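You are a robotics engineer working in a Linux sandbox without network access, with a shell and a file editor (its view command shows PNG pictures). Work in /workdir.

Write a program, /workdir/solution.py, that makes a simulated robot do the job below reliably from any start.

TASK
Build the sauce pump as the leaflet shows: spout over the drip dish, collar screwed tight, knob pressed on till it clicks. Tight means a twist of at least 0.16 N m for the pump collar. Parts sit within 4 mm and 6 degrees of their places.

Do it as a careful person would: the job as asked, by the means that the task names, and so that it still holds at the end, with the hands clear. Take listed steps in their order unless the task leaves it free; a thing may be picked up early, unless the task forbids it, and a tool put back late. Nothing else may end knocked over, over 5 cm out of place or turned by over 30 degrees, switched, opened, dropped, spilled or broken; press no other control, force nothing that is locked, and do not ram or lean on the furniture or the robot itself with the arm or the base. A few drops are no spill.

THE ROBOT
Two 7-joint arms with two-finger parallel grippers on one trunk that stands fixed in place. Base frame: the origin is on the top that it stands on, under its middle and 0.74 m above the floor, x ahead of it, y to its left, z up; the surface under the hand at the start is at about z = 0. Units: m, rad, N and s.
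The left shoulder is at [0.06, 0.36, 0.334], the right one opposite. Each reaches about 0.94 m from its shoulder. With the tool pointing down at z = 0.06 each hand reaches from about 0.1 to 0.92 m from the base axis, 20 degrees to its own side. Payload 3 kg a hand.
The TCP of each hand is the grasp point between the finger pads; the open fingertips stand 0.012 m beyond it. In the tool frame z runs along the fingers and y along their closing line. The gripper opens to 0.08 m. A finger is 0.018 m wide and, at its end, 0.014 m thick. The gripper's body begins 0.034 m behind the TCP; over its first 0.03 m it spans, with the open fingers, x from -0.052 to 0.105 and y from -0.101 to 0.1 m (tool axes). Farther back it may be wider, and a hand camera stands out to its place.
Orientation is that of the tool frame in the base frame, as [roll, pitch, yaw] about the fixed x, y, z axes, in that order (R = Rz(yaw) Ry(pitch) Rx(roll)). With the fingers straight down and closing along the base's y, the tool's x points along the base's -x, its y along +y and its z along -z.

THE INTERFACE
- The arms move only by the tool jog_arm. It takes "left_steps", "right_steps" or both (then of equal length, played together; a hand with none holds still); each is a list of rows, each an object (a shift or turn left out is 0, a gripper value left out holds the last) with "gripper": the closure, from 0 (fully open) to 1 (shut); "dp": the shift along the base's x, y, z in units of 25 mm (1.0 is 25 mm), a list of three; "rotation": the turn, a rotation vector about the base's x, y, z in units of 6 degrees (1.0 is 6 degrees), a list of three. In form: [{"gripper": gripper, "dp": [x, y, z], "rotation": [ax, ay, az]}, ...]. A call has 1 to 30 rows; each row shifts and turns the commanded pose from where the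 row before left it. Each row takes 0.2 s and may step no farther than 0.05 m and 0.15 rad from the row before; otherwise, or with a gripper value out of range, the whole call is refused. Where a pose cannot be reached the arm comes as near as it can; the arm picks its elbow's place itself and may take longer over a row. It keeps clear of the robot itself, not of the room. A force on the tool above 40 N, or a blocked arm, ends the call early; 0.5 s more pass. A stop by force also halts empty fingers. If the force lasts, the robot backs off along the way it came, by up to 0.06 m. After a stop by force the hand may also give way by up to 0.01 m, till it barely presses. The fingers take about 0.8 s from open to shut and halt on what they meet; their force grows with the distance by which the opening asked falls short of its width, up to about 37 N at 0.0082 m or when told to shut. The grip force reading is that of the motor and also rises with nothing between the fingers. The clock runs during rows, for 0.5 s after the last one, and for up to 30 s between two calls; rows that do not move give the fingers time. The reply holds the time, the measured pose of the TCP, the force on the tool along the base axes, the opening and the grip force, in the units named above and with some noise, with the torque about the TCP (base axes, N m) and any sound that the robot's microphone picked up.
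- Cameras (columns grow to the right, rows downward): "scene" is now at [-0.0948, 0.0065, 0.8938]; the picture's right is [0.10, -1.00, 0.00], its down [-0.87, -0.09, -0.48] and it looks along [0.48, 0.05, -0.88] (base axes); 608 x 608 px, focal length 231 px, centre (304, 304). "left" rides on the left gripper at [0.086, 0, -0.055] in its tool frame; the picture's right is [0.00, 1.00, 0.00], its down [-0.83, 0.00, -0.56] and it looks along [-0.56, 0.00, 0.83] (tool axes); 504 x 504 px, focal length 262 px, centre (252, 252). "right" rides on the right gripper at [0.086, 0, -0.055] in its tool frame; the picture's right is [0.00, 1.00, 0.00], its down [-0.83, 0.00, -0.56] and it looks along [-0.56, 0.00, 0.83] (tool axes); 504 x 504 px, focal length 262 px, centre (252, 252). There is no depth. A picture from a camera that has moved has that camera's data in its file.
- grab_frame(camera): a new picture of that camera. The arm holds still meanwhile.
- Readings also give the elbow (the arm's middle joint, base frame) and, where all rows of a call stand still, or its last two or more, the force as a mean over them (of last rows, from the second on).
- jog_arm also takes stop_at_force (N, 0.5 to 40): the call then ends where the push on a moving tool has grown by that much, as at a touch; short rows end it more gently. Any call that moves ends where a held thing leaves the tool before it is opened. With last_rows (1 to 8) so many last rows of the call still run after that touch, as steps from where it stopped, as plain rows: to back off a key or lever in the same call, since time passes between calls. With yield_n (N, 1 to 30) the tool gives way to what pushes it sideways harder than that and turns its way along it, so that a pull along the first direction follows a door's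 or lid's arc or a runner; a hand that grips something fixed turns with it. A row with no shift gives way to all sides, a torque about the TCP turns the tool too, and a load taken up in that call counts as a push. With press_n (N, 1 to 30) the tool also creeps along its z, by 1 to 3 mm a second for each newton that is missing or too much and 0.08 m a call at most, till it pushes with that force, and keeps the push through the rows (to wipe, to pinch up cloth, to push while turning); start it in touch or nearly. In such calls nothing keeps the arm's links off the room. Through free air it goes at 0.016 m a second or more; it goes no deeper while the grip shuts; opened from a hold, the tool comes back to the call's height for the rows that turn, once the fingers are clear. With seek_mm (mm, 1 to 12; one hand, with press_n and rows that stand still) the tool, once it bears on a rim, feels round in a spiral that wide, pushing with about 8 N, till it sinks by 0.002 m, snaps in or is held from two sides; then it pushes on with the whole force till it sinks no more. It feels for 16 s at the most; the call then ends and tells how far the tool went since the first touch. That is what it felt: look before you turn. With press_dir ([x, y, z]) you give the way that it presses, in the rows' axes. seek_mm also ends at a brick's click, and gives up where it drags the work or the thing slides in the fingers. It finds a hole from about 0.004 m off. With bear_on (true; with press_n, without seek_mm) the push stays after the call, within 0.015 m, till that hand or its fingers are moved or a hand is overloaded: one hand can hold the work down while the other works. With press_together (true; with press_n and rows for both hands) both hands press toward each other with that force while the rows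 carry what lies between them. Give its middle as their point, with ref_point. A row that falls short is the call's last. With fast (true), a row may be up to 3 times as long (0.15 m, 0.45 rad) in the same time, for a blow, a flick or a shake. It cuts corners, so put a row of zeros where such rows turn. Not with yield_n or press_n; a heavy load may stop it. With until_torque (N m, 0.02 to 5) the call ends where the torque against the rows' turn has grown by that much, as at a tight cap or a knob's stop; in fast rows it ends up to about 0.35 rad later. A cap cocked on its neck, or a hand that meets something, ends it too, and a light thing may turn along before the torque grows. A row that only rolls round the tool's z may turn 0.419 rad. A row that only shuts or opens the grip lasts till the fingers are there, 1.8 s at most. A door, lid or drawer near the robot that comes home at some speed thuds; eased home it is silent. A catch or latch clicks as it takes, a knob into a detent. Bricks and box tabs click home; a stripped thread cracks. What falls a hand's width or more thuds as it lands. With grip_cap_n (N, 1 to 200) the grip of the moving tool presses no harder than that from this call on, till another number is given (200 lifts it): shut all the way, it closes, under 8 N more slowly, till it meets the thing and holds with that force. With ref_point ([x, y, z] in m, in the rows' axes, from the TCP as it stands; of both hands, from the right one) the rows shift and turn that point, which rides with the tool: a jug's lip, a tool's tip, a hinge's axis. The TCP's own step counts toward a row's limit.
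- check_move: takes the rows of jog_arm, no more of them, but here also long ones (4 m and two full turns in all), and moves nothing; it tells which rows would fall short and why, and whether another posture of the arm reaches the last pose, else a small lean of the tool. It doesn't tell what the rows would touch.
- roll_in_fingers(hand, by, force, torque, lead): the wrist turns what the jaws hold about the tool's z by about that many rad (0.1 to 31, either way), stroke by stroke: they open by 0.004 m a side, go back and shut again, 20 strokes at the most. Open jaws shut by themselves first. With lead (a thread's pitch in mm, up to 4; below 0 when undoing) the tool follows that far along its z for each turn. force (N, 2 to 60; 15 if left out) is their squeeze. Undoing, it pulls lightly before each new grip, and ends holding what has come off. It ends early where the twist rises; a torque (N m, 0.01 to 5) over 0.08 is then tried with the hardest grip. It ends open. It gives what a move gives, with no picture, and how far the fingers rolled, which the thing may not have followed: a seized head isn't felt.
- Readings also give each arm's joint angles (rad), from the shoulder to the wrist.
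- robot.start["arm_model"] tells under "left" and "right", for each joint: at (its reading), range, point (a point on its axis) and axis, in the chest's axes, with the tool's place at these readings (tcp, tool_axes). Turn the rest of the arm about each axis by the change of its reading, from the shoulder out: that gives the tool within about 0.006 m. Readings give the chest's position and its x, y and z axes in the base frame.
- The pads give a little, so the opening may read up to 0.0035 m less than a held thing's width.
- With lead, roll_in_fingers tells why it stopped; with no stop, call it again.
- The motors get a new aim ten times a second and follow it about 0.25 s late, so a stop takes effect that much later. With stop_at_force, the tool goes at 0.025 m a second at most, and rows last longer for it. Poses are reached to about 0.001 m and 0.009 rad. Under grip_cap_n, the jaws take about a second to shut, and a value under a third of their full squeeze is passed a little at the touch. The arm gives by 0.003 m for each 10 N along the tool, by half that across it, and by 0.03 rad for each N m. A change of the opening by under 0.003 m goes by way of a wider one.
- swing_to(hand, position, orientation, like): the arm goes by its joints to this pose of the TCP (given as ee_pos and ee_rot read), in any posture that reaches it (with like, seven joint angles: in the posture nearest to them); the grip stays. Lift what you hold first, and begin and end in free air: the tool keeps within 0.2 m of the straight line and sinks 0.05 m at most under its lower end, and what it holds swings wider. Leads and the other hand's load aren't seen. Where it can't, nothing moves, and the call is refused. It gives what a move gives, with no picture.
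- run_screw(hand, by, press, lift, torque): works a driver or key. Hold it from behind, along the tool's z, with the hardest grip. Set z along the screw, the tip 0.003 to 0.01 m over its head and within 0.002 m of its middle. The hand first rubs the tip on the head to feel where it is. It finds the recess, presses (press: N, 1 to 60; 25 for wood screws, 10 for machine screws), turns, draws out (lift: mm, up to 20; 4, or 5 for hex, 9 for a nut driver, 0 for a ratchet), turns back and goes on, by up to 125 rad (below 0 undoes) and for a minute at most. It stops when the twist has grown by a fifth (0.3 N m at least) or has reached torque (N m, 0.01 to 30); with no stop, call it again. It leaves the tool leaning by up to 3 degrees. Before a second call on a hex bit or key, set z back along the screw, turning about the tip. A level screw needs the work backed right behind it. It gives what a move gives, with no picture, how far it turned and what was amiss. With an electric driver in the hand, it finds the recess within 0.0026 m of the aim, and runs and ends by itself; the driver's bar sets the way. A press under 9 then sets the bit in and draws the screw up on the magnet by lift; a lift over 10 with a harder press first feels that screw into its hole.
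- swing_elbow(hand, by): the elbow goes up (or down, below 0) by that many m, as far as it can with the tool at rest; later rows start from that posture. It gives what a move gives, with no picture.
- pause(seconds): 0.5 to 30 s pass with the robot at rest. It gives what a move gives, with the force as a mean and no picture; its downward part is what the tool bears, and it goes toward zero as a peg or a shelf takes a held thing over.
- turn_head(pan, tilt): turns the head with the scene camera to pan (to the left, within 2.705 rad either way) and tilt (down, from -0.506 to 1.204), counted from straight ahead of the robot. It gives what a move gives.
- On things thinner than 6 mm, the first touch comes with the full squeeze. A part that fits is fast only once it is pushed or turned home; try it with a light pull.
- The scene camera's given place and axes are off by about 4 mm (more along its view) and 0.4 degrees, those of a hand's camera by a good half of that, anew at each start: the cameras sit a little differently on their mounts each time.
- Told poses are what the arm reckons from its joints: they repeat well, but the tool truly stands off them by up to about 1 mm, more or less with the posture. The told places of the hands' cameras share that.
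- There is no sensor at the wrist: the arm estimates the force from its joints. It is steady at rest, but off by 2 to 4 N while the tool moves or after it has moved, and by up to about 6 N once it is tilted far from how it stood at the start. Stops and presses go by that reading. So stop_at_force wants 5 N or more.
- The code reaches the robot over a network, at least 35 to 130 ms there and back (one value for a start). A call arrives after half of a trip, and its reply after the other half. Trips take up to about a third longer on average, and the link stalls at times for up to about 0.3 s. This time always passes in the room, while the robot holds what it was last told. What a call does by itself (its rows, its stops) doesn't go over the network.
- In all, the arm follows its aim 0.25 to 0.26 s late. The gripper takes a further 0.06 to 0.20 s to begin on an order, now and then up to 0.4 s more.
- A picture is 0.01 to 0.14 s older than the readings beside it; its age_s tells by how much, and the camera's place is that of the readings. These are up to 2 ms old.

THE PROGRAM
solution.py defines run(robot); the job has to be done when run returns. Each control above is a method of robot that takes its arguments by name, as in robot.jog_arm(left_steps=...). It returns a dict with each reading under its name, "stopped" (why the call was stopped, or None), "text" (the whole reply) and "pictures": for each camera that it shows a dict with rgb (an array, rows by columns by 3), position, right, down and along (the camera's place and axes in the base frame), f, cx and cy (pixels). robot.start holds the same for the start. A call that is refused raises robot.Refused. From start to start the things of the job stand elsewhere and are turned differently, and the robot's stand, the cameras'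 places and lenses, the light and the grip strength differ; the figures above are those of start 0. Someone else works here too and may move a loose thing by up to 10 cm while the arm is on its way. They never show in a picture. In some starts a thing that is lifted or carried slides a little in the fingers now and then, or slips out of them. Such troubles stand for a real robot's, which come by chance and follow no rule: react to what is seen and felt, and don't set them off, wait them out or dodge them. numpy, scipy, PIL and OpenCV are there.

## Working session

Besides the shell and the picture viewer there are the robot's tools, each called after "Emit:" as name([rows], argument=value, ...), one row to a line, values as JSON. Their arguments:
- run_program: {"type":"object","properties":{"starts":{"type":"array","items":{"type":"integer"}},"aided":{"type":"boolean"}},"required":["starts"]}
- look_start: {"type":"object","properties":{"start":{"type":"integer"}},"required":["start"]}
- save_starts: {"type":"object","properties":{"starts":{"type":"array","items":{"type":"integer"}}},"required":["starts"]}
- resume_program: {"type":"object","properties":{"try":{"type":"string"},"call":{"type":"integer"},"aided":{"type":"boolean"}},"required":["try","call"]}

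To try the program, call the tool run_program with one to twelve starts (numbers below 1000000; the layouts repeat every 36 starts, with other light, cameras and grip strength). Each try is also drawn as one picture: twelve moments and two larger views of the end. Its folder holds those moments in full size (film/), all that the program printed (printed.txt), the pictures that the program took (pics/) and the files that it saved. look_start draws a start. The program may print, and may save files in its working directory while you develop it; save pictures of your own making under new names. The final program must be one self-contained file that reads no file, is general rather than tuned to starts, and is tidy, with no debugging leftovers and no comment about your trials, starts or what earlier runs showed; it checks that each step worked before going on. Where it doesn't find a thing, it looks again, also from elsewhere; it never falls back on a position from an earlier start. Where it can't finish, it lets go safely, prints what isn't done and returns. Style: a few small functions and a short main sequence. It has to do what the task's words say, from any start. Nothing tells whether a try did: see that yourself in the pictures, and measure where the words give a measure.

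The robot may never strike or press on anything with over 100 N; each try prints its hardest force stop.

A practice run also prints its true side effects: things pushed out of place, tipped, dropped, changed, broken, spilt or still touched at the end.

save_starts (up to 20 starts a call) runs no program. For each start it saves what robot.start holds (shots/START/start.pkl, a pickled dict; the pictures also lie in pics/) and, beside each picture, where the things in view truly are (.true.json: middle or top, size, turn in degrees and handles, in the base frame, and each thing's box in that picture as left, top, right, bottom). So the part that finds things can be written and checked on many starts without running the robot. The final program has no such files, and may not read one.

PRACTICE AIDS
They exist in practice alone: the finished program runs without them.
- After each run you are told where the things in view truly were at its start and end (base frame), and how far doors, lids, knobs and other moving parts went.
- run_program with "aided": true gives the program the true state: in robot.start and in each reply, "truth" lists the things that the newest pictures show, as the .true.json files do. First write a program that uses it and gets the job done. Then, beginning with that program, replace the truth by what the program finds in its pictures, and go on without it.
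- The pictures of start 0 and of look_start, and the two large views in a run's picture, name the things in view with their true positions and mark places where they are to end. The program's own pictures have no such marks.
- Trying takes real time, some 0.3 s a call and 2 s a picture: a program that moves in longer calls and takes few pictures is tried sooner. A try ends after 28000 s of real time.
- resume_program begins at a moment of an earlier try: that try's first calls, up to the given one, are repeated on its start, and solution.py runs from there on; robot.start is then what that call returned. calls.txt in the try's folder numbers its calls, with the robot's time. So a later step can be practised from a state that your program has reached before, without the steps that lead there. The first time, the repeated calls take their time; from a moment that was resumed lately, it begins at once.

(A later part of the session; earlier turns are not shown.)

```bash
cd /workdir && awk '$4!="check_move"{printf "%s:%s:%s ", $1,$2,substr($4,1,4)}' runs/050_start479608/calls.txt | tr ' ' '\n' | awk -F: '$2>330' | tr '\n' ' ' | fold -w 220; echo; ls runs/050_start479608/pics | grep png | tail -50 | tr '\n' ' '
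```

```text
237:332.6:jog_ 238:332.6:grab 239:333.5:jog_ 240:335.5:jog_ 241:336.6:jog_ 242:340.0:jog_ 243:340.0:grab 246:344.2:swin 247:347.8:swin 248:347.8:grab 251:350.4:swin 252:351.5:jog_ 253:351.6:grab 254:352.6:jog_ 255:353.7:
jog_ 256:353.8:grab 257:354.8:jog_ 258:356.5:jog_ 259:358.9:jog_ 260:359.6:jog_ 261:420.6:roll 262:448.5:roll 263:462.0:roll 264:462.9:jog_ 265:466.3:jog_ 266:466.3:grab 269:471.3:swin 270:471.3:grab 273:473.6:swin 274:4
74.8:jog_ 275:474.8:grab 276:475.8:jog_ 277:476.9:jog_ 278:477.0:grab 279:478.0:jog_ 280:479.7:jog_ 281:482.2:jog_ 282:482.9:jog_ 283:551.1:roll 284:552.1:jog_ 285:555.4:jog_ 288:557.1:swin 289:558.0:jog_ 290:558.1:grab 
291:559.0:jog_ 292:560.2:jog_ 293:560.2:grab 294:561.2:jog_ 295:562.9:jog_ 296:565.5:jog_ 297:566.3:jog_ 298:629.4:roll 299:652.5:roll 300:665.4:roll 301:666.3:jog_ 302:669.6:jog_ 303:669.7:grab 306:671.9:swin 307:676.0:
swin 308:676.0:grab 313:680.8:swin 316:681.9:jog_ 317:684.2:swin 318:684.3:grab 319:685.5:jog_ 320:688.3:jog_ 321:689.5:jog_ 322:689.6:grab 323:692.6:jog_ 324:692.7:grab 327:697.3:swin 328:698.4:swin 329:698.4:grab 330:6
98.6:grab 333:700.0:swin 334:702.3:swin 335:704.2:swin 336:704.2:grab 337:705.3:jog_ 338:709.7:jog_ 339:710.6:jog_ 340:714.0:jog_ 341:715.1:jog_ 342:718.5:jog_ 349:720.2:jog_ 350:721.8:swin 351:721.9:grab 352:723.1:jog_ 
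353:725.8:jog_ 354:727.0:jog_ 355:727.0:grab 356:730.2:jog_ 357:730.3:grab 360:733.3:swin 361:735.1:swin 362:736.1:swin 363:736.1:grab 364:737.7:jog_ 365:740.8:jog_ 366:740.8:grab 367:741.8:jog_ 368:744.5:jog_ 369:746.0:
jog_ 370:747.4:jog_ 371:750.7:jog_ 372:750.8:grab 375:754.8:swin 376:758.5:swin 377:758.5:grab 378:762.5:swin 
154_right.png 160_right.png 164_right.png 174_left.png 179_left.png 181_left.png 186_left.png 189_left.png 192_left.png 198_left.png 203_left.png 212_left.png 216_left.png 218_left.png 223_left.png 226_left.png 229_left.png 235_left.png 239_left.png 250_left.png 254_left.png 256_left.png 261_left.png 265_left.png 268_left.png 273_left.png 279_right.png 284_right.png 287_right.png 299_right.png 303_right.png 309_right.png 312_right.png 325_right.png 328_right.png 340_right.png 345_left.png 355_right.png 359_right.png 361_right.png 366_right.png 367_right.png 374_right.png 389_right.png 393_right.png 395_right.png 401_right.png 405_right.png 411_right.png 416_left.png 
```

```bash
cd /workdir && rm -f v/a.png && python3 - <<'E'
import cv2,numpy as np,glob
d='runs/050_start479608/pics/'
ims=[cv2.imread(glob.glob(d+f'{k}_*.png')[0]) for k in (299,303,340,345,366,367)]
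cv2.imwrite('v/a.png',np.vstack([np.hstack(ims[:3]),np.hstack(ims[3:])]))
E
cat /tmp/bash_jobs.1000/af73b2a9d628/stdout | tail -3; wc -l ev_a.txt ev_b.txt
```

```text
spring true [0.21 0.36 0.39 0.41] 0.49 false [0.33 0.35 0.37 0.39] margin [0.   0.04 0.11] err 2.0
59.30555555555556
bash: line 325: ./evall.sh: Permission denied
  15 ev_a.txt
  15 ev_b.txt
  30 total
```

View /workdir/v/a.png

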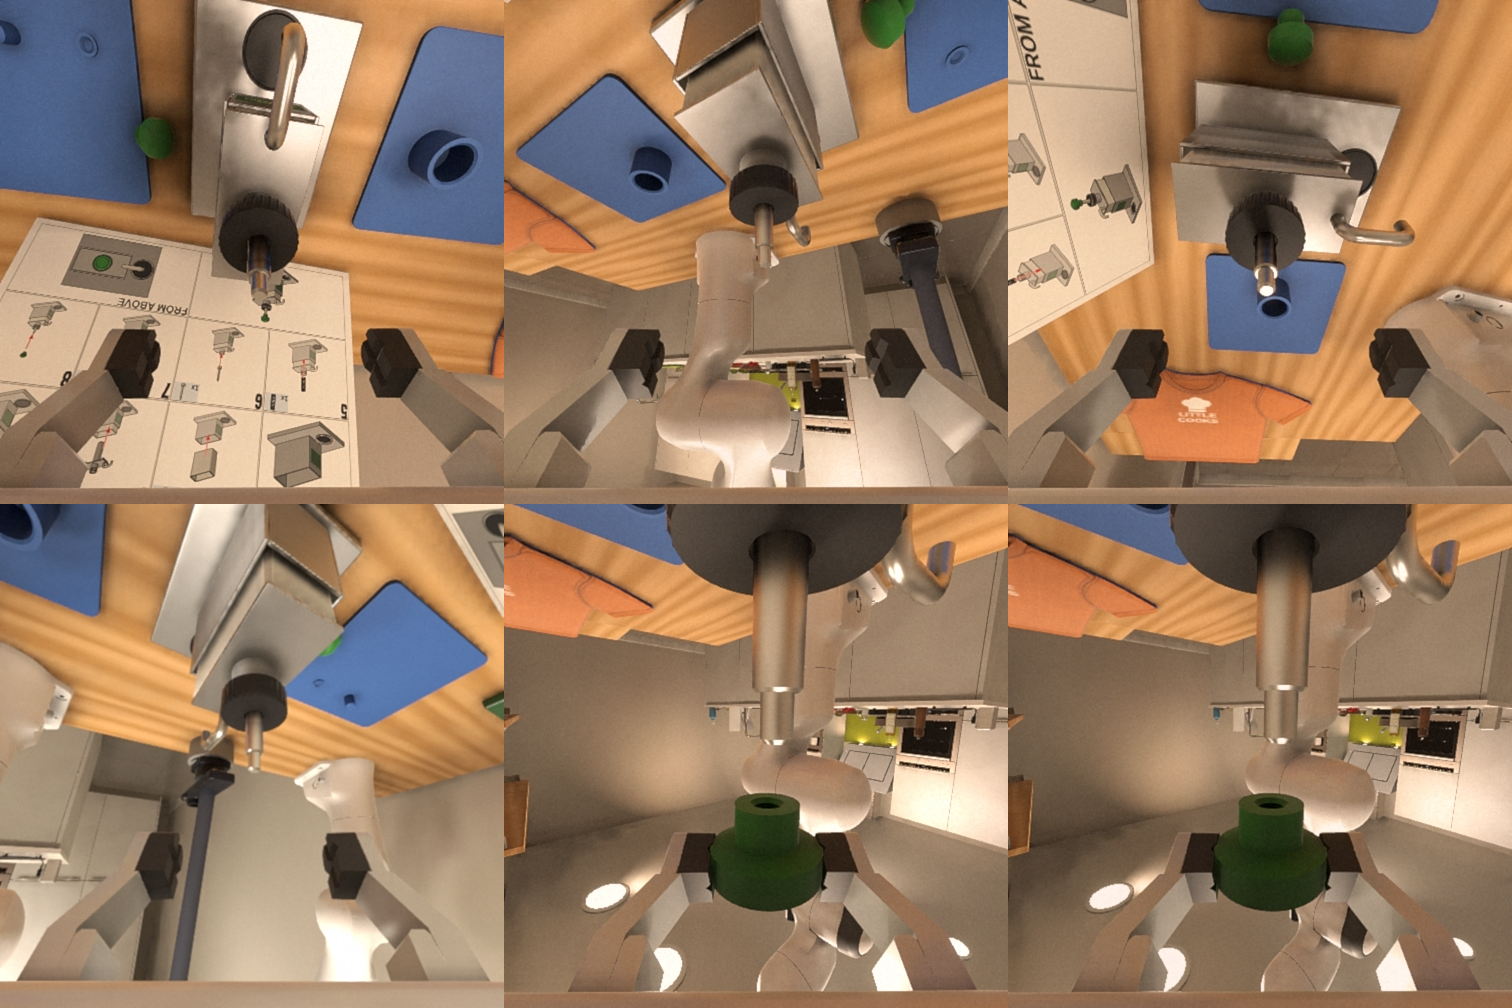

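```bash
cd /workdir && cat t48.py; sleep 100; cat /tmp/bash_jobs.1000/af73b2a9d628/stdout | tail -n +24
```

```text
exec(open('rl.py').read()); cv2.setNumThreads(1)
import collections
R=collections.defaultdict(list)
NEXT={'body':['plunger'],'plunger':['collar'],'collar':['knob'],'jar':['body']}
for d in sys.argv[1:]:
    r,s=d.split('/')[-1].split('_start')
    if not os.path.exists(d+'/log.pkl'): continue
    LOG,pics,_=runlog(r,s)
    for k,e in enumerate(LOG):
        if e['kind']!='confirm': continue
        e,V=entry(r,s,k); n=e['name']; th=dict(e['things']); th[n]=e['P']
        tr=V[-1].truth.get(n); err=tr and norm(spot(e['P'],SHAPES[n].middle)-tr['centre'])
        su=lambda n,P,th:(support(SHAPES[n],P,V,placed(th,n)),rating(n,P,V,th))
        print(n,'present' if err is not None and err<.006 else 'wrong?',s,k,*np.round(su(n,e['P'],th),2),flush=True)
        for m in NEXT.get(n,[]):
            h=SEATS[m].host
            if h not in th: continue
            T=seat(h,th[h],SEATS[m].rest); t2=dict(th); t2[m]=T
            P=refit(m,T,V,t2,SNUG,(.004,.004,.003,.04,.04,.04),hub=0*X); t2[m]=P
            print(m,'absent',s,k,*np.round(su(m,P,t2),2),flush=True)
    _L.clear()
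15 leaflet .71/.00 8!!
18 cup:NONE
20 cup:NONE
22 cup:NONE
25 cup:NONE
32 spring .36/.00 6!!
leaflet true [0.64 0.67 0.71 0.72] 0.8 false [0.54 0.54 0.55 0.56] margin [0.15 0.2  0.26] err 2.0
board true [0.39 0.39 0.46 0.51] 0.66 false [0.57 0.57 0.57 0.58] margin [-0.01  0.04  0.06] err 1.5
stand true [0.5  0.56 0.58 0.59] 0.69 false [0.5  0.5  0.51 0.51] margin [0.19 0.2  0.2 ] err 0.9
body true [0.49 0.49 0.49 0.5 ] 0.58 false [0.55 0.57 0.58 0.61] margin [0.07 0.07 0.08] err 1.5
press true [0.53 0.57 0.59 0.59] 0.675 false [0.39 0.45 0.47 0.52] margin [0.21 0.23 0.25] err 2.1
plunger true [0.45 0.46 0.56 0.56] 0.56 false [0.25 0.27 0.27 0.32] margin [0.18 0.21 0.24] err 0.8
peg true [0.52 0.53 0.53 0.54] 0.53 false [0. 0. 0. 0.] margin [0.52 0.53 0.53] err 0.0
ball true [0.1] 0.1 false [0.] margin [0.1] err 3.0
spring true [0.21 0.36 0.39 0.41] 0.49 false [0.33 0.35 0.37 0.39] margin [0.   0.04 0.11] err 2.0
35.05555555555556
```

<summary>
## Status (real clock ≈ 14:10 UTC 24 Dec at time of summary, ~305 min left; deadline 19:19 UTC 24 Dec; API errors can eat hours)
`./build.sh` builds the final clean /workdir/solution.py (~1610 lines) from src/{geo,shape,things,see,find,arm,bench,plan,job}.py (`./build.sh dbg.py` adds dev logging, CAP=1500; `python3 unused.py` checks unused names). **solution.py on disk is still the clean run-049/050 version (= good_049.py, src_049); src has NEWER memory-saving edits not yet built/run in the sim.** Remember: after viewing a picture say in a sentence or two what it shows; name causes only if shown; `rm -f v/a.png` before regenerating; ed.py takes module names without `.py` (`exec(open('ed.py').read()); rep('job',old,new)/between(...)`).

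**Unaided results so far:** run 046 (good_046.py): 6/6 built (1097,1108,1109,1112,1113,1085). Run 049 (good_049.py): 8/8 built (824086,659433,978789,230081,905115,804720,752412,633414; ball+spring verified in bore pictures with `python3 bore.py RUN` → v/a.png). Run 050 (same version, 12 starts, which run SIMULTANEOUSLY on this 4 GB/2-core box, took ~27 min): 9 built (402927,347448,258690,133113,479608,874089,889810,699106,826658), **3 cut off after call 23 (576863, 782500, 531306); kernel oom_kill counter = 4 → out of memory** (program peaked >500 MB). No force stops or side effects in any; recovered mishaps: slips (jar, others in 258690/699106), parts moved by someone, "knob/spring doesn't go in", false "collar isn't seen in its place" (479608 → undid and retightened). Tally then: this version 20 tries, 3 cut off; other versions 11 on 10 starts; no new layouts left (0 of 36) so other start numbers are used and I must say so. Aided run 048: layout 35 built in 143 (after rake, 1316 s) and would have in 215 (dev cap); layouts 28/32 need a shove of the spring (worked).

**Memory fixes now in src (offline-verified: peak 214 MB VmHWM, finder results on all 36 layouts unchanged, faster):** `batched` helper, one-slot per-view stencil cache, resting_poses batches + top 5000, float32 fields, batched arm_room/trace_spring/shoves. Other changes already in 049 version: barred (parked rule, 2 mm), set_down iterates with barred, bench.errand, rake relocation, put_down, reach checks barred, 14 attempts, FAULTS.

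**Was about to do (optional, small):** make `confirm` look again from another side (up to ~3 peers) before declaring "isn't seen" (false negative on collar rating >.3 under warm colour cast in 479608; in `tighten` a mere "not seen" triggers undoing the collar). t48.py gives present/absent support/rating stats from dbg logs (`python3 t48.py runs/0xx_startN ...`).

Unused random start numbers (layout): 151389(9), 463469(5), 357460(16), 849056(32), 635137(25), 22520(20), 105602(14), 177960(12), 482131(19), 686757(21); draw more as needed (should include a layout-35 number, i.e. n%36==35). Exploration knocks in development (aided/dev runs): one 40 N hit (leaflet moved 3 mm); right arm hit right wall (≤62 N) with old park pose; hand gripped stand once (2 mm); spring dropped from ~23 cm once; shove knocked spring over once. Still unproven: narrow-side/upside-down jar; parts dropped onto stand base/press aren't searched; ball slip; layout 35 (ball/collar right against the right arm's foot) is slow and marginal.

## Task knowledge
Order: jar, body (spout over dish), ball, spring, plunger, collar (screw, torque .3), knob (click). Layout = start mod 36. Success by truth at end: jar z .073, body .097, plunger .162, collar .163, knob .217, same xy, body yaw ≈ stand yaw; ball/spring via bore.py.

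```bash
cd /workdir && cat src/bench.py
```

```text
# ---------------------------------------------------------------- moving

SEEDS = REST + np.array([[0, 0, 0, 0, 0, 0, -1.8], [0, 0, 0, 0, 0, 0, .8], [-1.2, -.5, 1.2, .4, 0, 0, -1],
                         [1.2, -.5, -1.2, .4, 0, 0, -1], [-.6, .6, .3, .3, 1.6, 0, 0], [.6, .6, -.3, .3, -1.6, 0, 0]])


def row(step):
    """A shift and a turn, in m and rad, as a row of the robot's steps."""
    return {"dp": (step[:3] / .025).tolist(), "rotation": (np.degrees(step[3:]) / 6).tolist()}


class Bench:
    """The robot, and what it knows of the things on the table."""

    def __init__(self, robot):
        self.robot, self.things, self.built, self.clicked, self.mishaps = robot, {}, [], False, 0
        self.empty = []  # places where a part wasn't after all
        self.taken_from, self.errand = None, None  # where the part in hand lay; the goal poses and the rise that it is taken for
        self.arms = [Arm(hand, robot.start) for hand in ("left", "right")]

    def call(self, control, **arguments):
        try:
            reply = getattr(self.robot, control)(**arguments)
        except self.robot.Refused as refusal:
            raise Trouble(f"a move was refused: {refusal}")
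        for arm in self.arms:
            arm.note(reply)
        self.clicked |= bool(re.search("heard.*(snap|click)", reply["text"]))
        return reply

    def look(self, arm):
        view = View(self.robot.grab_frame(camera=arm.hand)["pictures"][arm.hand], arm)
        arm.bias, other = gap(arm.told, view.tool), self.other(arm)
        view.screens += [(other.shape(), other.T)] if other.load else []
        return view

    def other(self, arm):
        return self.arms[arm is self.arms[0]]

    def obstacles(self, *but):
        return placed(self.things, *but)

    def room(self, arm, q):
        """Free room round the arm as it is now, in each of these postures."""
        hand, other = arm.shape(), self.other(arm)
        obstacles = self.obstacles(arm.load and arm.load.name) + other.held()
        return np.minimum(tool_room(hand, arm.load, arm.form(q)[0], obstacles),
                          arm_room(arm, q, hand, arm.load, other, other.q, obstacles))

    def postures(self, arm, paths, load=None, margin=.003):
        """For each path of tool poses: the easiest free postures along it, and their cost."""
        seeds = np.tile(SEEDS, (len(paths), 1))
        paths = np.repeat(paths, len(SEEDS), 0)
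        way = paths[:, 0, :2, 3] - .2 * paths[:, 0, :2, 2] - arm.points[0, :2]
        seeds[:, 0] += np.arctan2(way[:, 1], way[:, 0]) * arm.axes[0, 2]
        q, ok = arm.solve(paths[:, 0], seeds, easing=22)
        track, cost = np.repeat(q[:, None], paths.shape[1], 1), np.full(len(q), np.inf)
        for i in range(1, paths.shape[1]):
            track[ok, i], reached = arm.solve(paths[ok, i], track[ok, i - 1])
            ok[ok] = reached & (np.abs(track[ok, i] - track[ok, i - 1]).max(1) < .7)
        other = self.other(arm)
        other_q = other.q if other.load and not load else PARK
        obstacles = self.obstacles(load and load.name)
        room = batched(lambda q: arm_room(arm, q, gripper(60), load, other, other_q, obstacles).min(1), track[ok], 100)
        crowding = 100 * np.maximum(.03 - gripper(60).room(paths[ok], TRUNK, np.eye(4)).min(1), 0)
        cost[ok] = np.where(room > margin, arm.strain(track[ok]).sum(2).max(1) + .01 / (room + .002) + crowding, np.inf)
        best = cost.reshape(-1, len(SEEDS)).argmin(1) + np.arange(0, len(q), len(SEEDS))
        return track[best], cost[best]

    def open_way(self, arm, a, b, margin):
        """Does the way between two postures keep the margin, or gain room where it starts or ends with less?"""
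        length = norm((b - a) * SWEEP)
        s = np.linspace(0, 1, 3 + int(length / .012))
        q = a + s[:, None] * (b - a)
        for part in (np.r_[0:len(s) - 1:5, -1], slice(None)):
            room = self.room(arm, q[part])
            need = np.minimum(room[0] + .05 * length * s[part], room[-1] + .05 * length * (1 - s[part]))
            if (room < np.minimum(margin, need) - .002).any():
                return False
        return True

    def waypoints(self, arm, ends, spread, margin):
        """Free postures round the two ends of a move, and between them and the parked one."""
        q = np.repeat(ends, 70, 0)
        steps = RANDOM.normal([.4, 0, .8, 0, 0, 0], [.5, .5, .4, 1, 1, 2], (140, 6)) * RANDOM.uniform(.02, .25, (140, 1))
        near, _ = arm.solve(nudged(arm.form(q)[0], steps), q + RANDOM.normal(0, spread / 3, q.shape), rounds=10)
        far = RANDOM.dirichlet([.6] * 3, 70) @ np.vstack([ends, PARK]) + RANDOM.normal(0, spread, (70, 7))
        nodes = np.clip(np.vstack([near, far, PARK]), arm.low + .1, arm.high - .1)
        return nodes[self.room(arm, nodes) > .004 + margin / 3]

    def route(self, arm, goal):
        """Postures that lead round everything from the present one to the goal."""
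        ends = np.array([arm.q, goal])
        if self.open_way(arm, *ends, .022):
            return ends
        for spread, margin in ((.2, .022), (.4, .022), (.2, .014), (.7, .014), (.3, .009), (1, .009)):
            nodes = np.vstack([ends, self.waypoints(arm, ends, spread, margin)])
            heights = arm.form(nodes)[0][:, 2, 3] * bool(arm.load)
            cost = .08 + norm((nodes[:, None] - nodes) * SWEEP, axis=2) ** 2 + np.abs(heights[:, None] - heights)
            free = lru_cache(None)(lambda a, b: self.open_way(arm, nodes[a], nodes[b], margin))
            for _ in range(250):
                _, before = dijkstra(cost, indices=1, return_predecessors=True)
                way = [0]
                while way[-1] > 1 or len(way) == 1:
                    way.append(before[way[-1]])
                if way[-1] < 0:
                    break
                shut = next((pair for pair in zip(way, way[1:]) if not free(*pair)), None)
                if not shut:
                    short = [0]
                    while short[-1] != 1:
                        short.append(next(k for k in way[::-1] if free(short[-1], k)))
                    return nodes[short]
                cost[shut] = cost[shut[::-1]] = 0
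        raise Trouble(f"no free way for the {arm.hand} arm")

    def swing(self, arm, a, b):
        """Go from posture a to posture b, in halves where the robot finds the tool's way too crooked."""
        T = arm.form(b)[0]
        try:
            reply = self.call("swing_to", hand=arm.hand, position=T[:3, 3].tolist(), like=b.tolist(),
                              orientation=Rotation.from_matrix(T[:3, :3]).as_euler("xyz").tolist())
        except Trouble:
            if np.abs(b - a).max() < .3:
                raise
            self.swing(arm, a, (a + b) / 2)
            return self.swing(arm, (a + b) / 2, b)
        if reply["stopped"]:
            raise Trouble(f"the {arm.hand} arm was stopped: {reply['stopped']}")

    def travel(self, arm, goal):
        if np.abs(goal - arm.q).max() > .025:
            way = self.route(arm, goal)
            for a, b in zip(way, way[1:]):
                self.swing(arm, a, b)

    def verdict(self, arm, *poses):
        """What the robot itself says of moving the tool straight from pose to pose."""
        rows = [row(gap(a, b)) for a, b in zip((arm.T, *poses), poses)]
        return self.robot.check_move(**{arm.hand + "_steps": rows})["text"]

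    def barred(self, arm, T):
        """Does the robot's own body keep the tool from pose T, or from the way in to it?"""
        answers = (self.verdict(arm, T @ shift(-back * Z)) for back in (-.002, .07))
        return any("no clear posture" in answer and (self.other(arm).parked() or "other arm" not in answer) for answer in answers)

    def jog(self, arm, rows, **options):
        return self.call("jog_arm", **{arm.hand + "_steps": rows}, **options)

    def glide(self, arm, T, pace=.02, **options):
        """Move the tool straight to pose T; tells whether something stopped it."""
        step = gap(arm.T, T)
        n = min(30, 1 + int(max(norm(step[:3]) / pace, norm(step[3:]) / .1)))
        return self.jog(arm, [row(step / n)] * n, **options)["stopped"]

    def grip(self, arm, opening):
        if abs(min(opening, .08) - arm.opening) > .0015 or not opening:
            self.jog(arm, [{"gripper": float(np.clip(1 - opening / .08, 0, 1))}])
```

```bash
cd /workdir && cat src/see.py src/find.py
```

```text
# ---------------------------------------------------------------- seeing

LENS = shift([.0857, 0, -.0546]) @ spin(Y, -34) @ spin(Z, 90)


def blur(image, sigma):
    return cv2.GaussianBlur(image, (0, 0), sigma)


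def morph(image, operation, size):
    return cv2.morphologyEx(np.float32(image), operation, cv2.getStructuringElement(cv2.MORPH_ELLIPSE, (size, size)))


def sample(image, uv):
    """Image values at rows of pixel places; zero outside the picture."""
    out = cv2.remap(image, uv.reshape(-1, uv.shape[-2], 2).astype(np.float32) - .5, None, cv2.INTER_LINEAR)
    return out.reshape(uv.shape[:-1] + image.shape[2:])


def edge_map(rgb):
    """Strength and direction of the edges, the direction as a doubled angle."""
    tone = blur(np.log(rgb.astype(np.float32) + 25), .6)
    gx, gy = (cv2.Scharr(tone, -1, *d) / 32 for d in ((1, 0), (0, 1)))
    field = np.dstack([(gy * gy - gx * gx).sum(2), -2 * (gx * gy).sum(2)])
    energy = (gx * gx + gy * gy).sum(2)
    return field / (.5 * energy + blur(energy, 2) + .0015)[..., None]


def colour_mask(rgb, colour):
    """Pixels that are striped, blue, green or plain (steel, white, black); print on orange cloth doesn't count."""
    r, g, b = np.moveaxis(blur(rgb.astype(np.float32), .7) + 12, 2, 0)
    blue, green = (b > 1.2 * r) & (b > 1.05 * g), (g > 1.2 * r) & (g > 1.15 * b)
    wood = (r > 1.45 * b) & (r < 1.6 * g)
    warmth, redness = (np.median(np.append(ratio[wood], usual)) for ratio, usual in ((r / b, 2), (r / g, 1.3)))
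    cloth = morph(morph(r > 1.25 * redness * g, cv2.MORPH_OPEN, 5), cv2.MORPH_CLOSE, 25) > 0
    if colour == "striped":
        stripes = morph(g, cv2.MORPH_CLOSE, 7) > 1.15 * morph(g, cv2.MORPH_OPEN, 7) + 1
        return morph(morph(stripes & ~cloth, cv2.MORPH_CLOSE, 7), cv2.MORPH_OPEN, 9)
    mask = {"blue": blue, "green": green, "plain": ~(blue | green | cloth | (r > .74 * warmth * b))}[colour]
    return morph(morph(mask, cv2.MORPH_OPEN, 3), cv2.MORPH_CLOSE, 9)


def agreement(edges, way):
    """How well sampled edges agree with these directions, from -1 to 1."""
    u, v = way[..., 0], way[..., 1]
    return (edges[..., 0] * (u * u - v * v) + 2 * edges[..., 1] * u * v) / (u * u + v * v + 1e-9)


class View:
    """One picture of a hand's camera, with the hand that is in front of it."""

    def __init__(self, picture, arm):
        self.arm, self.rgb, self.edges = arm, picture["rgb"], edge_map(picture["rgb"])
        self.told = frame(picture["position"], [picture[k] for k in ("right", "down", "along")])
        self.f, self.centre = picture["f"], np.array([picture["cx"], picture["cy"]])
        self.tool, self.last_stencil = self.told @ inv(LENS), {}
        self.screens = [(gripper(round(1000 * arm.opening), seen=True), self.tool)]

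    def stencil(self, colour):
        """The same view, showing only what has this colour."""
        if colour not in self.last_stencil:
            self.last_stencil = {}
            view, grey = copy(self), blur(np.float32(200) * colour_mask(self.rgb, colour), 1.2)[..., None]
            view.rgb, view.edges = np.uint8(grey + .5), edge_map(grey.repeat(3, 2) + 200)
            self.last_stencil = {colour: view}
        return self.last_stencil[colour]

    @property
    def T(self):
        return self.told @ self.arm.mount

    def project(self, local):
        return self.centre + self.f * local[..., :2] / np.maximum(local[..., 2:], 1e-3)

    def pixels(self, points):
        return self.project(carry(inv(self.T), points))

    def shows(self, points, others=()):
        """Which points lie in the picture and are not behind the hand or the other things."""
        seen = (np.abs(self.pixels(points) - self.centre) < self.centre - 4).all(-1)
        for shape, T in [*self.screens, *others]:
            own = carry(inv(T), np.vstack([points, self.T[:3, 3]]))
            own, eye = own[:-1], own[-1]
            way = eye - own
            reach = np.clip(((shape.middle - own) * way).sum(1) / (way * way).sum(1), 0, 1)
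            near = seen & (norm(own + reach[:, None] * way - shape.middle, axis=1) < shape.radius)
            if near.any():
                seen[near] = ~shape.hides(own[near], eye)
        return seen

    def outline(self, shape, T, others, steps):
        """Visible edge points of a shape, their normals and lengths in pixels, and the agreement across them."""
        points, along, length = shape.outline(spot(inv(T), self.T[:3, 3]))
        seen = self.shows(carry(T, points), others)
        if not seen.any():
            return np.zeros((0, 3)), np.zeros((0, 2)), np.zeros(0), np.zeros((0, len(steps)))
        points, ahead = carry(T, points[seen]), carry(T, points[seen] + 1e-4 * along[seen])
        uv = self.pixels(points)
        way = unit(self.pixels(ahead) - uv)
        normal = way[:, ::-1] * [1, -1]
        profile = agreement(sample(self.edges, uv[:, None] + steps[:, None] * normal[:, None]), way[:, None])
        return points, normal, length[seen] * self.f / norm(points - self.T[:3, 3], axis=1), profile

    def offsets(self, shape, T, others, reach):
        """Per edge point: pixels to the nearest fitting edge, a weight, and the effect of moving the point."""
        steps = np.arange(-2 * reach - 1, 2 * reach + 1.1, .5)
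        points, normal, length, profile = self.outline(shape, T, others, steps)
        lower, mid, upper = profile[:, :-2], profile[:, 1:-1], profile[:, 2:]
        merit = mid * (mid >= np.maximum(lower, upper)) * np.exp(-.5 * (steps[1:-1] / reach) ** 2)
        pick = np.arange(len(points)), merit.argmax(1)
        bend = np.maximum(2 * mid[pick] - lower[pick] - upper[pick], 1e-6)
        offset = steps[1:-1][pick[1]] + np.clip(.25 * (upper[pick] - lower[pick]) / bend, -.5, .5)
        p = carry(inv(self.T), points)
        slope = np.column_stack([normal, -(normal * p[:, :2]).sum(1) / p[:, 2]]) * self.f / p[:, 2:]
        return points, offset, np.maximum(merit[pick], 0) * np.minimum(length, 8) / 8, slope @ self.T[:3, :3].T


def lever(points, slope, hub):
    """Effect on each edge point of shifts, and of turns about a hub."""
    return np.hstack([slope, np.cross(points - hub, slope)])


def fit(shape, T, views, others, slack, first_reach, axes=np.eye(4), hub=None, start=None):
    """Pull a shape's outline onto the pictures' edges; slack is how far pose T may be off along the axes."""
    hub, P, A = shape.middle if hub is None else hub, T if start is None else start, np.kron(np.eye(2), axes[:3, :3])
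    stiff = A @ np.diag(1 / np.square(slack)) @ A.T
    for reach in np.geomspace(first_reach, 1, 8):
        H, g = stiff.copy(), stiff @ gap(P @ shift(hub), T @ shift(hub))
        for view in views:
            points, offset, weight, slope = view.offsets(shape, P, others, reach)
            J = lever(points, slope, spot(P, hub))
            H, g = H + (J.T * weight) @ J, g + (J.T * weight) @ offset
        P = nudged(P, np.linalg.solve(H, g), hub)
    return P


def matched(shape, T, views, others):
    """How many pixels of the visible outline lie on fitting edges, and how many there are; doubled lines count once."""
    good = size = 0
    for view in views:
        points, normal, length, profile = view.outline(shape, T, others, np.array([-.6, 0, .6]))
        apart = (view.pixels(points)[:, None] - view.pixels(points)) @ [1, 1j] / (normal @ [1, 1j])
        length = length / ((np.abs(apart.real) < 2.5) & (np.abs(apart.imag) <= length / 2)).sum(1)
        good, size = good + profile.max(1) @ length, size + length.sum()
    return good, size


def support(shape, T, views, others):
    """Mean agreement of the pictures' edges with the visible outline."""
    good, size = matched(shape, T, views, others)
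    return good / (size + 30)


# ---------------------------------------------------------------- finding

FLAT, LOOSE = (.02, .02, .0003, .002, .002, .2), (.01, .01, .003, .1, .1, .3)  # how far a pose may be off, in m and rad
SNUG = (.0008, .0008, .0003, .001, .001, .008)
SIGHTS = unit(np.array([ring(np.sqrt(1 - z * z), z, n=233)[89 * i % 233] for i, z in enumerate(np.linspace(-1, 1, 233))]))


def covered(view, items, margin=0):
    """Mask of the pixels that these shapes cover, grown by a margin."""
    mask = np.zeros(view.rgb.shape[:2], np.uint8)
    for shape, T in items:
        for piece in shape.pieces:
            local = carry(inv(view.T) @ T, piece)
            if (local[:, 2] > .005).sum() > 2:
                cv2.fillConvexPoly(mask, cv2.convexHull(view.project(local[local[:, 2] > .005]).astype(np.int32)), 1)
    return cv2.dilate(mask, np.ones((2 * margin + 1,) * 2)) > 0


def unexplained(view, name, things):
    """Mask of the pixels that show neither the robot nor another thing that is known."""
    known = [(SHAPES[n], T) for n, T in things.items() if n != name and (name in FIXTURES or n not in BENEATH)]
    return ~covered(view, [*view.screens, (TRUNK, np.eye(4)), *known], 1)


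@lru_cache(None)
def sketches(shape):
    """For each line of sight, some points of the outline and then a point just beside each along its edge."""
    found = []
    for sight in SIGHTS:
        points, along, length = shape.outline(shape.middle + .35 * sight)
        pick = np.searchsorted(np.cumsum(length), np.linspace(.01, .99, 44) * length.sum())
        found.append(np.vstack([points[pick], points[pick] + .002 * along[pick]]))
    return np.array(found, np.float32)


def rough_scores(shape, poses, views, fields):
    """For each pose, how well its outline agrees with the spread edges in all views that show it."""
    total, seen = np.zeros((2, len(poses)))
    for view, field in zip(views, fields):
        inside = np.flatnonzero((np.abs(view.pixels(spot(poses, shape.middle)) / view.centre - 1) < 1 + shape.radius).all(1))
        for part in (inside[i:i + 2000] for i in range(0, len(inside), 2000)):
            local = (inv(view.T) @ poses[part]).astype(np.float32)
            sight = (spot(local, shape.middle)[:, None] @ local[:, :3, :3])[:, 0] @ -SIGHTS.T
            uv = view.project(carry(local, sketches(shape)[sight.argmax(1)]))
            found = sample(field, uv[:, :44])
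            total[part] += agreement(found, uv[:, 44:] - uv[:, :44]).mean(1)
            seen[part] += found[..., 2].mean(1)
    return total / (seen + .8)


def spread_edges(views, mask, step):
    """Mean edge field of some versions of one view, spread by about a step, with the mask as third layer."""
    fields = [blur(view.edges * mask[..., None], 430 * step) for view in views]
    return np.dstack([np.mean([f / (norm(f, axis=2, keepdims=True) + .0012 / step) for f in fields], 0), mask]).astype(np.float32)


def floor_height(things, places):
    """Height of the table or board under each place."""
    on = [(np.abs(carry(inv(T), places)[..., :2]) < SHAPES[n].half[:2]).all(-1) for n, T in things.items() if "board" in n]
    return .008 * np.any([np.zeros(places.shape[:-1], bool)] + on, 0)


def air(name, poses, things):
    """How far a part at each pose is above the nearest level, table or board, that lies under it."""
    gaps = SHAPES[name].lowest(poses)[..., None] - floor_height(things, carry(poses, SHAPES[name].corners))
    return np.take_along_axis(gaps, np.abs(gaps).argmin(-1)[..., None], -1)[..., 0]


def resting_poses(name, stencils, masks, things, step):
    """Batches of poses all over the table, in the ways it rests, at which most views show the thing's colour."""
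    shape, (_, core, _, attitudes) = SHAPES[name], LOOKS[name]
    table = np.mgrid[-.06:.7:step, -.66:.85:step, 0:1].T
    if name not in FIXTURES:
        table[..., 2] = floor_height(things, table)
    apart = [cv2.distanceTransform(np.uint8(s.rgb[..., 0] < 100), cv2.DIST_L2, 3) for s in stencils]
    for roll, pitch, turns in attitudes:
        attitude = spin(X, roll) @ spin(Y, pitch) @ shift(-np.divide(core, 1000))
        places, votes = table - Z * shape.lowest(attitude), 0
        for view, mask, distance in zip(stencils, masks, apart):
            uv = view.pixels(places)
            votes += (sample(mask, uv) > .9) * np.where(sample(distance, uv) < 1 + 160 * shape.radius, 1, -1)
        for batch in np.array_split(places[votes > 0], 1 + (votes > 0).sum() * len(turns) // 10000):
            yield (shift(batch)[:, None] @ (spin(Z, turns) @ attitude)).reshape(-1, 4, 4)


def varied(shape, poses, score, apart, count):
    """The best few poses that differ from each other, with a leaning toward different ways of resting."""
    marks, score, best = carry(poses, shape.middle + np.diag(shape.half)), score * (score > .05), []
    while len(best) < count and score.any():
        best.append(k := score.argmax())
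        score *= (norm(marks - marks[k], axis=2).max(1) > apart) * (1 - .08 * (poses[:, 2, :3] @ poses[k, 2, :3] > .9))
    return poses[best]


def guesses(name, views, things, step):
    """The likeliest few poses of a thing, at first resting flat and then shaken about."""
    shape, stencils, free = SHAPES[name], [view.stencil(LOOKS[name][0]) for view in views], name in PARTS
    masks = [np.float32(unexplained(view, name, things)) for view in views]
    fields = [spread_edges(pair, m, step) for *pair, m in zip(stencils, telling(name, views), masks)]
    poses, score = np.zeros((0, 4, 4)), np.zeros(0)
    for batch in resting_poses(name, stencils, masks, things, step):
        score = np.append(score, rough_scores(shape, batch, views, fields))
        best = np.argsort(-score)[:5000]
        poses, score = np.concatenate([poses, batch])[best], score[best]
    poses = varied(shape, poses, score, 3 * step, 20 if free else 12)
    if not len(poses):
        return poses
    for size in (1, 1, .6, .4, .3):
        steps = RANDOM.normal(0, size, (80, len(poses), 6)) * [step, step, .003 * free, .12 * free, .12 * free, .08]
        tried = np.concatenate([poses[None], nudged(poses, steps, shape.middle)])
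        score = rough_scores(shape, tried.reshape(-1, 4, 4), views, fields).reshape(tried.shape[:2])
        score -= 20 * np.maximum(np.abs(air(name, tried, things) - .002) - .003, 0) if free else 0
        poses = tried[score.argmax(0), range(len(poses))]
    return varied(shape, poses, score.max(0), step / 2, 20 if free else 6)


def contrast(name, T, stencils, things):
    """How much of the thing's colour there is inside its outline, and how little just outside."""
    inside, outside = [[100]], [[0] * 20]
    for view in stencils:
        free, (own, rim, halo) = unexplained(view, name, things), (covered(view, [(SHAPES[name], T)], m) for m in (0, 2, 8))
        inside.append(view.rgb[own & free, 0])
        outside.append(view.rgb[halo & ~rim & free, 0])
    return (np.concatenate(inside).mean() / 200) ** .5 * (1 - np.concatenate(outside).mean() / 250) ** (2 * (name in PARTS))


def glint(T, views, things):
    """How much brighter than its rim the middle of a ball at pose T is, summed over the views that show it."""
    middle, total = spot(T, SHAPES["ball"].middle), 0
    for view in views:
        rings = np.array([middle + ring(r, 0) @ view.T[:3, :3].T for r in (.0008, .002, .0035, .0065)])
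        red = sample(np.float32(view.rgb[..., 0]), view.pixels(rings))
        if view.shows(middle[None], placed(things, "ball"))[0]:
            total += np.clip(red[:3].max() / (np.percentile(red[3], 70) + 10) - 1, 0, .6)
    return total


def ridge(view, T, height, radii, share):
    """How much brighter, over that share of its length, the first of some rings round pose T is than the others."""
    uv = view.pixels(carry(T, np.array([ring(r, height) for r in radii]) / 1000))
    tone = sample(np.log(np.float32(view.rgb).mean(2) + 15), uv + np.mgrid[-4:4.1:.5, -4:4.1:.5].T.reshape(-1, 1, 1, 2))
    return np.percentile(tone[:, 0] - tone[:, 1:].max(1), 100 - 100 * share, axis=1).max()


def telling(name, views):
    """The versions of the views whose edges tell most about the thing."""
    return [view.stencil(LOOKS[name][0]) for view in views] if name == "spring" else views


def placed(things, *but):
    return [(SHAPES[name], T) for name, T in things.items() if name not in but]


def rating(name, T, views, things):
    """How well a thing at pose T explains the pictures' edges and colours."""
    views = [view for view in views if view.shows(carry(T, SHAPES[name].corners)).any()]
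    edges = support(SHAPES[name], T, telling(name, views), placed(things, name))
    return edges * contrast(name, T, [view.stencil(LOOKS[name][0]) for view in views], things)


def rested(name, T, things):
    """The pose set down on the table or a board, if it is close to that."""
    shape = SHAPES[name]
    if name not in PARTS or name == "ball":
        T = shift(spot(T, shape.middle)) @ spin(Z, heading(T)) @ shift(-shape.middle)
    height = air(name, T, things) if name in PARTS else T[2, 3]
    return shift(-Z * height) @ T if abs(height) < .005 else T


def search(name, views, things):
    """Poses at which the thing may be, the likeliest first."""
    shape, step, found = SHAPES[name], np.clip(SHAPES[name].radius / 13, .004, .016), []
    for T in guesses(name, views, things, step):
        near = [view for view in views if view.shows(carry(T, shape.corners)).any()]
        T = fit(shape, T, telling(name, near), placed(things, name), LOOSE if name in PARTS else FLAT, 2 + 300 * step)
        score = rating(name, T, near, things) * (glint(T, near, things) if name == "ball" else 1)
        sunk = max(0, -air(name, T, things) - .003) * (name in PARTS)
        buried = name in PARTS and any(shape.room(T[None], *thing) < -.005 for thing in placed(things, name, *BENEATH))
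        if score > LOOKS[name][2] and not buried:
            extent = matched(shape, T, near, placed(things, name))[1] ** (.25 * (name == "jar"))
            found.append((score * extent * (1 - .3 / len(near) - 40 * sunk), rested(name, T, things)))
    return [T for _, T in sorted(found, key=lambda f: -f[0])]


def wire_scores(poses, view, edges):
    """For each pose of the spring, how well the edges run along its wire, and not beside it."""
    local = carry(np.float32(inv(view.T) @ poses), np.float32(WIRE))
    uv = view.project(local)
    way = np.gradient(uv, axis=1)
    across, length = unit(way)[..., ::-1] * [1, -1] * view.f * .0012 / local[..., 2:], norm(way, axis=-1)
    found = sum(k * sample(edges, uv + s * across) for s, k in ((-1.8, -.3), (-.9, .4), (0, .2), (.9, .4), (1.8, -.3)))
    return (agreement(found, way) * length).sum(1) / length.sum(1)


def trace_spring(view, posed, steps):
    """Shake steps from the spring's supposed pose, and its turn about itself, until its wire fits the picture best."""
    edges = blur(view.edges, .7)
    merit = lambda s: wire_scores(posed(s[:, :6]) @ spin(Z, 90 * s[:, 6]), view, edges) - .004 * (s[:, :6] ** 2).sum(1)
    steps = np.column_stack([steps, RANDOM.uniform(0, 4, len(steps))])
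    steps = steps[np.argsort(-batched(merit, steps, 500))[:50]]
    for size in np.geomspace(.3, .04, 16):
        tried = steps + RANDOM.normal(0, size, (40, *steps.shape)) * np.linspace(0, 1.5, 40)[:, None, None]
        score = batched(merit, tried.reshape(-1, 7), 500).reshape(40, -1)
        steps = tried[score.argmax(0), range(len(steps))][np.argsort(-score.max(0))[:3 + len(steps) * 3 // 4]]
    return posed(steps[0, :6])


def unspun(name, P, T):
    """Pose P of a round thing, turned about itself to be most like pose T."""
    R = inv(P) @ T
    if name == "ball":
        return shift(spot(P, SHAPES[name].middle) - spot(T, SHAPES[name].middle)) @ T
    return P @ turn(Z * np.arctan2(R[1, 0] - R[0, 1], R[0, 0] + R[1, 1])) if name in PARTS[2:] else P


def refit(name, T, views, things, tight, loose, axes=np.eye(4), hub=None):
    """Fit a thing that should be at pose T; a pose farther off is taken only where it fits clearly better."""
    shape, others = SHAPES[name], placed(things, name)
    hub = shape.middle if hub is None else hub
    scale = np.kron(np.eye(2), axes[:3, :3]) * loose
    posed = lambda steps: nudged(T, steps @ scale.T, hub)
    steps = RANDOM.normal(0, 1, (4000, 6)) * RANDOM.uniform(.2, 2, (4000, 1))
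    if name == "spring":
        return unspun(name, trace_spring(views[-1], posed, steps), T)
    fields = [spread_edges([view], np.float32(~covered(view, view.screens, 1)), .006) for view in views]
    starts = posed(steps[np.argsort(-rough_scores(shape, posed(steps), views, fields))[:6]])
    fits = [fit(shape, T, views, others, tight, 5, axes, hub)]
    fits += [fit(shape, T, views, others, loose, 5, axes, hub, P) for P in (T, *starts)]
    good, size = np.array([matched(shape, P, views, others) for P in fits]).T
    doubt = 6 * ((gap(T @ shift(hub), np.array(fits) @ shift(hub)) @ inv(scale).T) ** 2).sum(1)
    return unspun(name, fits[np.argmax(good - .5 * size - doubt + (.04 * size + 15) * (np.arange(len(fits)) == 0))], T)


def calibrate(arms, views, things):
    """Fit the cameras' mounts to the open finger pads and, together with their places, to the big flat things."""
    names, bare = [name for name in FIXTURES if name in things], [copy(view) for view in views]
    for view in bare:
        view.screens = []
    for reach in (7, 5, 3, 2, 2, 1.5, 1, 1):
        H = np.diag(np.r_[np.tile([.002] * 3 + [.004] * 3, 2), np.tile([.05, .05, .0002, .001, .001, .5], len(names))] ** -2.)
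        g = H[:, :12] @ np.concatenate([gap(arm.mount, np.eye(4)) for arm in arms])
        sightings = [(view, None, view.offsets(PADS, view.tool, [], reach)) for view in bare]
        sightings += [(view, name, view.offsets(SHAPES[name], things[name], placed(things, name), min(reach, 3)))
                      for view in views for name in names]
        for view, name, (points, offset, weight, slope) in sightings:
            J = np.zeros((len(points), len(H) // 6, 6))
            J[:, arms.index(view.arm)] = -lever(points, slope, view.T[:3, 3]) @ np.kron(np.eye(2), view.T[:3, :3])
            if name:
                J[:, 2 + names.index(name)] = lever(points, slope, things[name][:3, 3])
            J = J.reshape(len(points), len(H))
            H, g = H + (J.T * weight) @ J, g + (J.T * weight) @ offset
        steps = np.linalg.solve(H, g).reshape(-1, 6)
        for arm, step in zip(arms, steps):
            arm.mount = nudged(arm.mount, step)
        for name, step in zip(names, steps[2:]):
            things[name] = nudged(things[name], step * [1, 1, 0, 0, 0, 1])
```

```bash
cd /workdir && cat t48.py; ls runs | tail -40; cat runs/050_start479608/printed.txt; cat dbg.py
```

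```text
exec(open('rl.py').read()); cv2.setNumThreads(1)
import collections
R=collections.defaultdict(list)
NEXT={'body':['plunger'],'plunger':['collar'],'collar':['knob'],'jar':['body']}
for d in sys.argv[1:]:
    r,s=d.split('/')[-1].split('_start')
    if not os.path.exists(d+'/log.pkl'): continue
    LOG,pics,_=runlog(r,s)
    for k,e in enumerate(LOG):
        if e['kind']!='confirm': continue
        e,V=entry(r,s,k); n=e['name']; th=dict(e['things']); th[n]=e['P']
        tr=V[-1].truth.get(n); err=tr and norm(spot(e['P'],SHAPES[n].middle)-tr['centre'])
        su=lambda n,P,th:(support(SHAPES[n],P,V,placed(th,n)),rating(n,P,V,th))
        print(n,'present' if err is not None and err<.006 else 'wrong?',s,k,*np.round(su(n,e['P'],th),2),flush=True)
        for m in NEXT.get(n,[]):
            h=SEATS[m].host
            if h not in th: continue
            T=seat(h,th[h],SEATS[m].rest); t2=dict(th); t2[m]=T
            P=refit(m,T,V,t2,SNUG,(.004,.004,.003,.04,.04,.04),hub=0*X); t2[m]=P
            print(m,'absent',s,k,*np.round(su(m,P,t2),2),flush=True)
    _L.clear()
041_start142
041_start176
042_start143
042_start172
043_start35
044_start143
044_start179
045_start143
045_start179
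046_start1085
046_start1097
046_start1108
046_start1109
046_start1112
046_start1113
047_start143
048_start1108
048_start1112
048_start143
048_start215
049_start230081
049_start633414
049_start659433
049_start752412
049_start804720
049_start824086
049_start905115
049_start978789
050_start133113
050_start258690
050_start347448
050_start402927
050_start479608
050_start531306
050_start576863
050_start699106
050_start782500
050_start826658
050_start874089
050_start889810
Mishap: the collar isn't seen in its place.
Mishap: the plunger isn't seen in its place.


# ================================================================ DEV ONLY
import pickle, time, traceback, sys, os
np.set_printoptions(precision=4, suppress=True, linewidth=160)
NAMES = {'pump stand':'stand','sauce jar':'jar','pump body':'body','valve ball':'ball','pump spring':'spring','pump plunger':'plunger','pump collar':'collar','pump knob':'knob','pump leaflet':'leaflet','press base':'press'}
CAP = 1500
LOG, ST = [], {'truth': {}, 't': 0, 'n': 0, 'pics': []}
_print, FULL = print, open('full.txt', 'w')
def say(*a): _print(f"[{ST['n']:3d} {ST['t']:6.1f}]", *a, file=FULL, flush=True)
def print(*a):
    if sys.exc_info()[0] not in (None, Trouble): say(traceback.format_exc())
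    say(*a); _print(f"[{ST['n']:3d} {ST['t']:6.1f}]", *a, flush=True)
def _truth(r):
    if r.get('truth'):
        ST['truth'] = {NAMES.get(x['name'], x['name']): x for x in r['truth']}
_call = Bench.call
def call(self, control, **k):
    ST['n'] += 1
    if ST['t'] > CAP: raise SystemExit('dev time cap')
    r = _call(self, control, **k); ST['t'] = r.get('t', ST['t'])
    rows = k.get('left_steps') or k.get('right_steps') or []
    d = np.sum([x.get('dp', [0, 0, 0]) for x in rows], 0) * 25 if rows else ''
    hand = 'L' if 'left_steps' in k or k.get('hand') == 'left' else 'R'; a = self.arms[hand == 'R']
    opts = {x: y for x, y in k.items() if 'steps' not in x and x not in ('position', 'orientation', 'like', 'hand')}
    heard = [l for l in r['text'].splitlines() if l.startswith('heard')]
    say('   ', hand, control, len(rows) or '', np.round(d, 1) if rows else '', rows[0].get('gripper', '') if rows else '', opts or '', '->', (a.T[:3, 3] * 1000).round(1), f'w{a.opening*1000:.1f}', 'F', np.round(r[a.hand + '_ft_force'], 1), r['stopped'] or '', heard or '')
    return r
Bench.call = call
def look(self, arm):
    ST['n'] += 1
    r = self.robot.grab_frame(camera=arm.hand); _truth(r); p = r['pictures'][arm.hand]
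    view = View(p, arm); arm.bias = gap(arm.told, view.tool); o = self.other(arm); view.screens += [(o.shape(), o.T)] if o.load else []; view.idx = len(ST['pics'])
    ST['pics'].append(dict({k: v for k, v in p.items() if k != 'rgb'}, png=cv2.imencode('.png', p['rgb'])[1], hand=arm.hand, opening=arm.opening, truth=ST['truth'], told=arm.told, call=ST['n']))
    return view
Bench.look = look
def versus(name, T):
    x = ST['truth'].get(name)
    if not x or T is None: return ''
    c = carry(T, SHAPES[name].corners); mid = spot(T, SHAPES[name].middle)
    return f"| err {((mid - x['centre']) * 1000).round(1)} tilt {np.degrees(np.arccos(np.clip(T[2,2],-1,1))):.1f}/{x['tilt']} yaw {heading(T):.0f}/{x['yaw']}"
_refit = refit
def refit(name, T, views, things, tight, loose, axes=np.eye(4), hub=None):
    P = _refit(name, T, views, things, tight, loose, axes, hub); g = gap(T @ shift(SHAPES[name].middle), P @ shift(SHAPES[name].middle))
    LOG.append(dict(kind=traceback.extract_stack()[-2].name, name=name, T=T, P=P, views=[(v.idx, v.arm.mount, [(n, S) for (s, S) in v.screens[1:] for n in SHAPES if SHAPES[n] is s]) for v in views], things=dict(things), tight=tight, loose=loose, axes=axes, hub=hub))
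    say(f"#{len(LOG)-1}", LOG[-1]['kind'], name, 'moved', (g[:3] * 1000).round(1), np.degrees(g[3:]).round(1), f"sup {support(SHAPES[name], P, telling(name, views), placed(things, name)):.2f} " + (f"rat {rating(name, P, views, things):.2f}" if LOG[-1]['kind']=='sight' else ''), versus(name, P))
    return P
_search = search
def search(name, views, things):
    f = _search(name, views, things); say('search', name, len(f), f[0][:3, 3] if f else '', versus(name, f[0]) if f else ''); return f
_choose = choose
def choose(bench, name, margin):
    t0 = time.process_time(); p = _choose(bench, name, margin)
    say('choose', name, margin, f'{time.process_time()-t0:.1f}s', p and (p[0].hand, 'axis', p[1].tool[:3, 2].round(2), 'open', p[1].opening, 'final' if p[1].grip.final else 'PASS', round(float(p[1].cost), 2))); return p
_sb = sight_built
def sight_built(bench, name, views):
    P = _sb(bench, name, views); T = bench.things[name]
    LOG.append(dict(kind='sight_built', name=name, T=T, P=P, views=[(v.idx, v.arm.mount, [(n, S) for (s, S) in v.screens[1:] for n in SHAPES if SHAPES[n] is s]) for v in views], things=dict(bench.things)))
    say(f"#{len(LOG)-1}", 'sight_built', name, 'moved', (gap(T, P)[:3] * 1000).round(1), f"sup {support(SHAPES[name], P, views, placed(bench.things, name)):.2f}", versus(name, P)); return P
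_barred = Bench.barred
def barred(self, arm, T):
    r = _barred(self, arm, T)
    if r: say('barred', arm.hand, T[:3, 2].round(2))
    return r
Bench.barred = barred
_ridge = ridge
def ridge(view, T, *a):
    say('ridge', 'pic', view.idx, {n: round(float(_ridge(view, T, *v[:3])), 2) for n, v in IN_BORE.items()}); return _ridge(view, T, *a)
_persist = persist
def persist(bench, step, name):
    say('=====', step.__name__, name); ST['bench'] = bench
    try: return _persist(bench, step, name)
    finally: ST.setdefault('states', []).append((ST['n'], step.__name__, name, dict(bench.things), [a.mount for a in bench.arms]))
_run = run
def run(robot):
    _truth(robot.start)
    try: _run(robot)
    except BaseException: print(traceback.format_exc())
    finally:
        import resource; print('END cpu', round(time.process_time()), 'MB', resource.getrusage(0).ru_maxrss // 1000); pickle.dump((LOG, ST['pics'], ST.get('states')), open('log.pkl', 'wb'))
_verdict = Bench.verdict
def verdict(self, arm, *poses):
    r = _verdict(self, arm, *poses)
    if len(poses) > 1: say('verdict', arm.hand, gap(poses[0], poses[-1]).round(3), r[:150])
    return r
Bench.verdict = verdict
```

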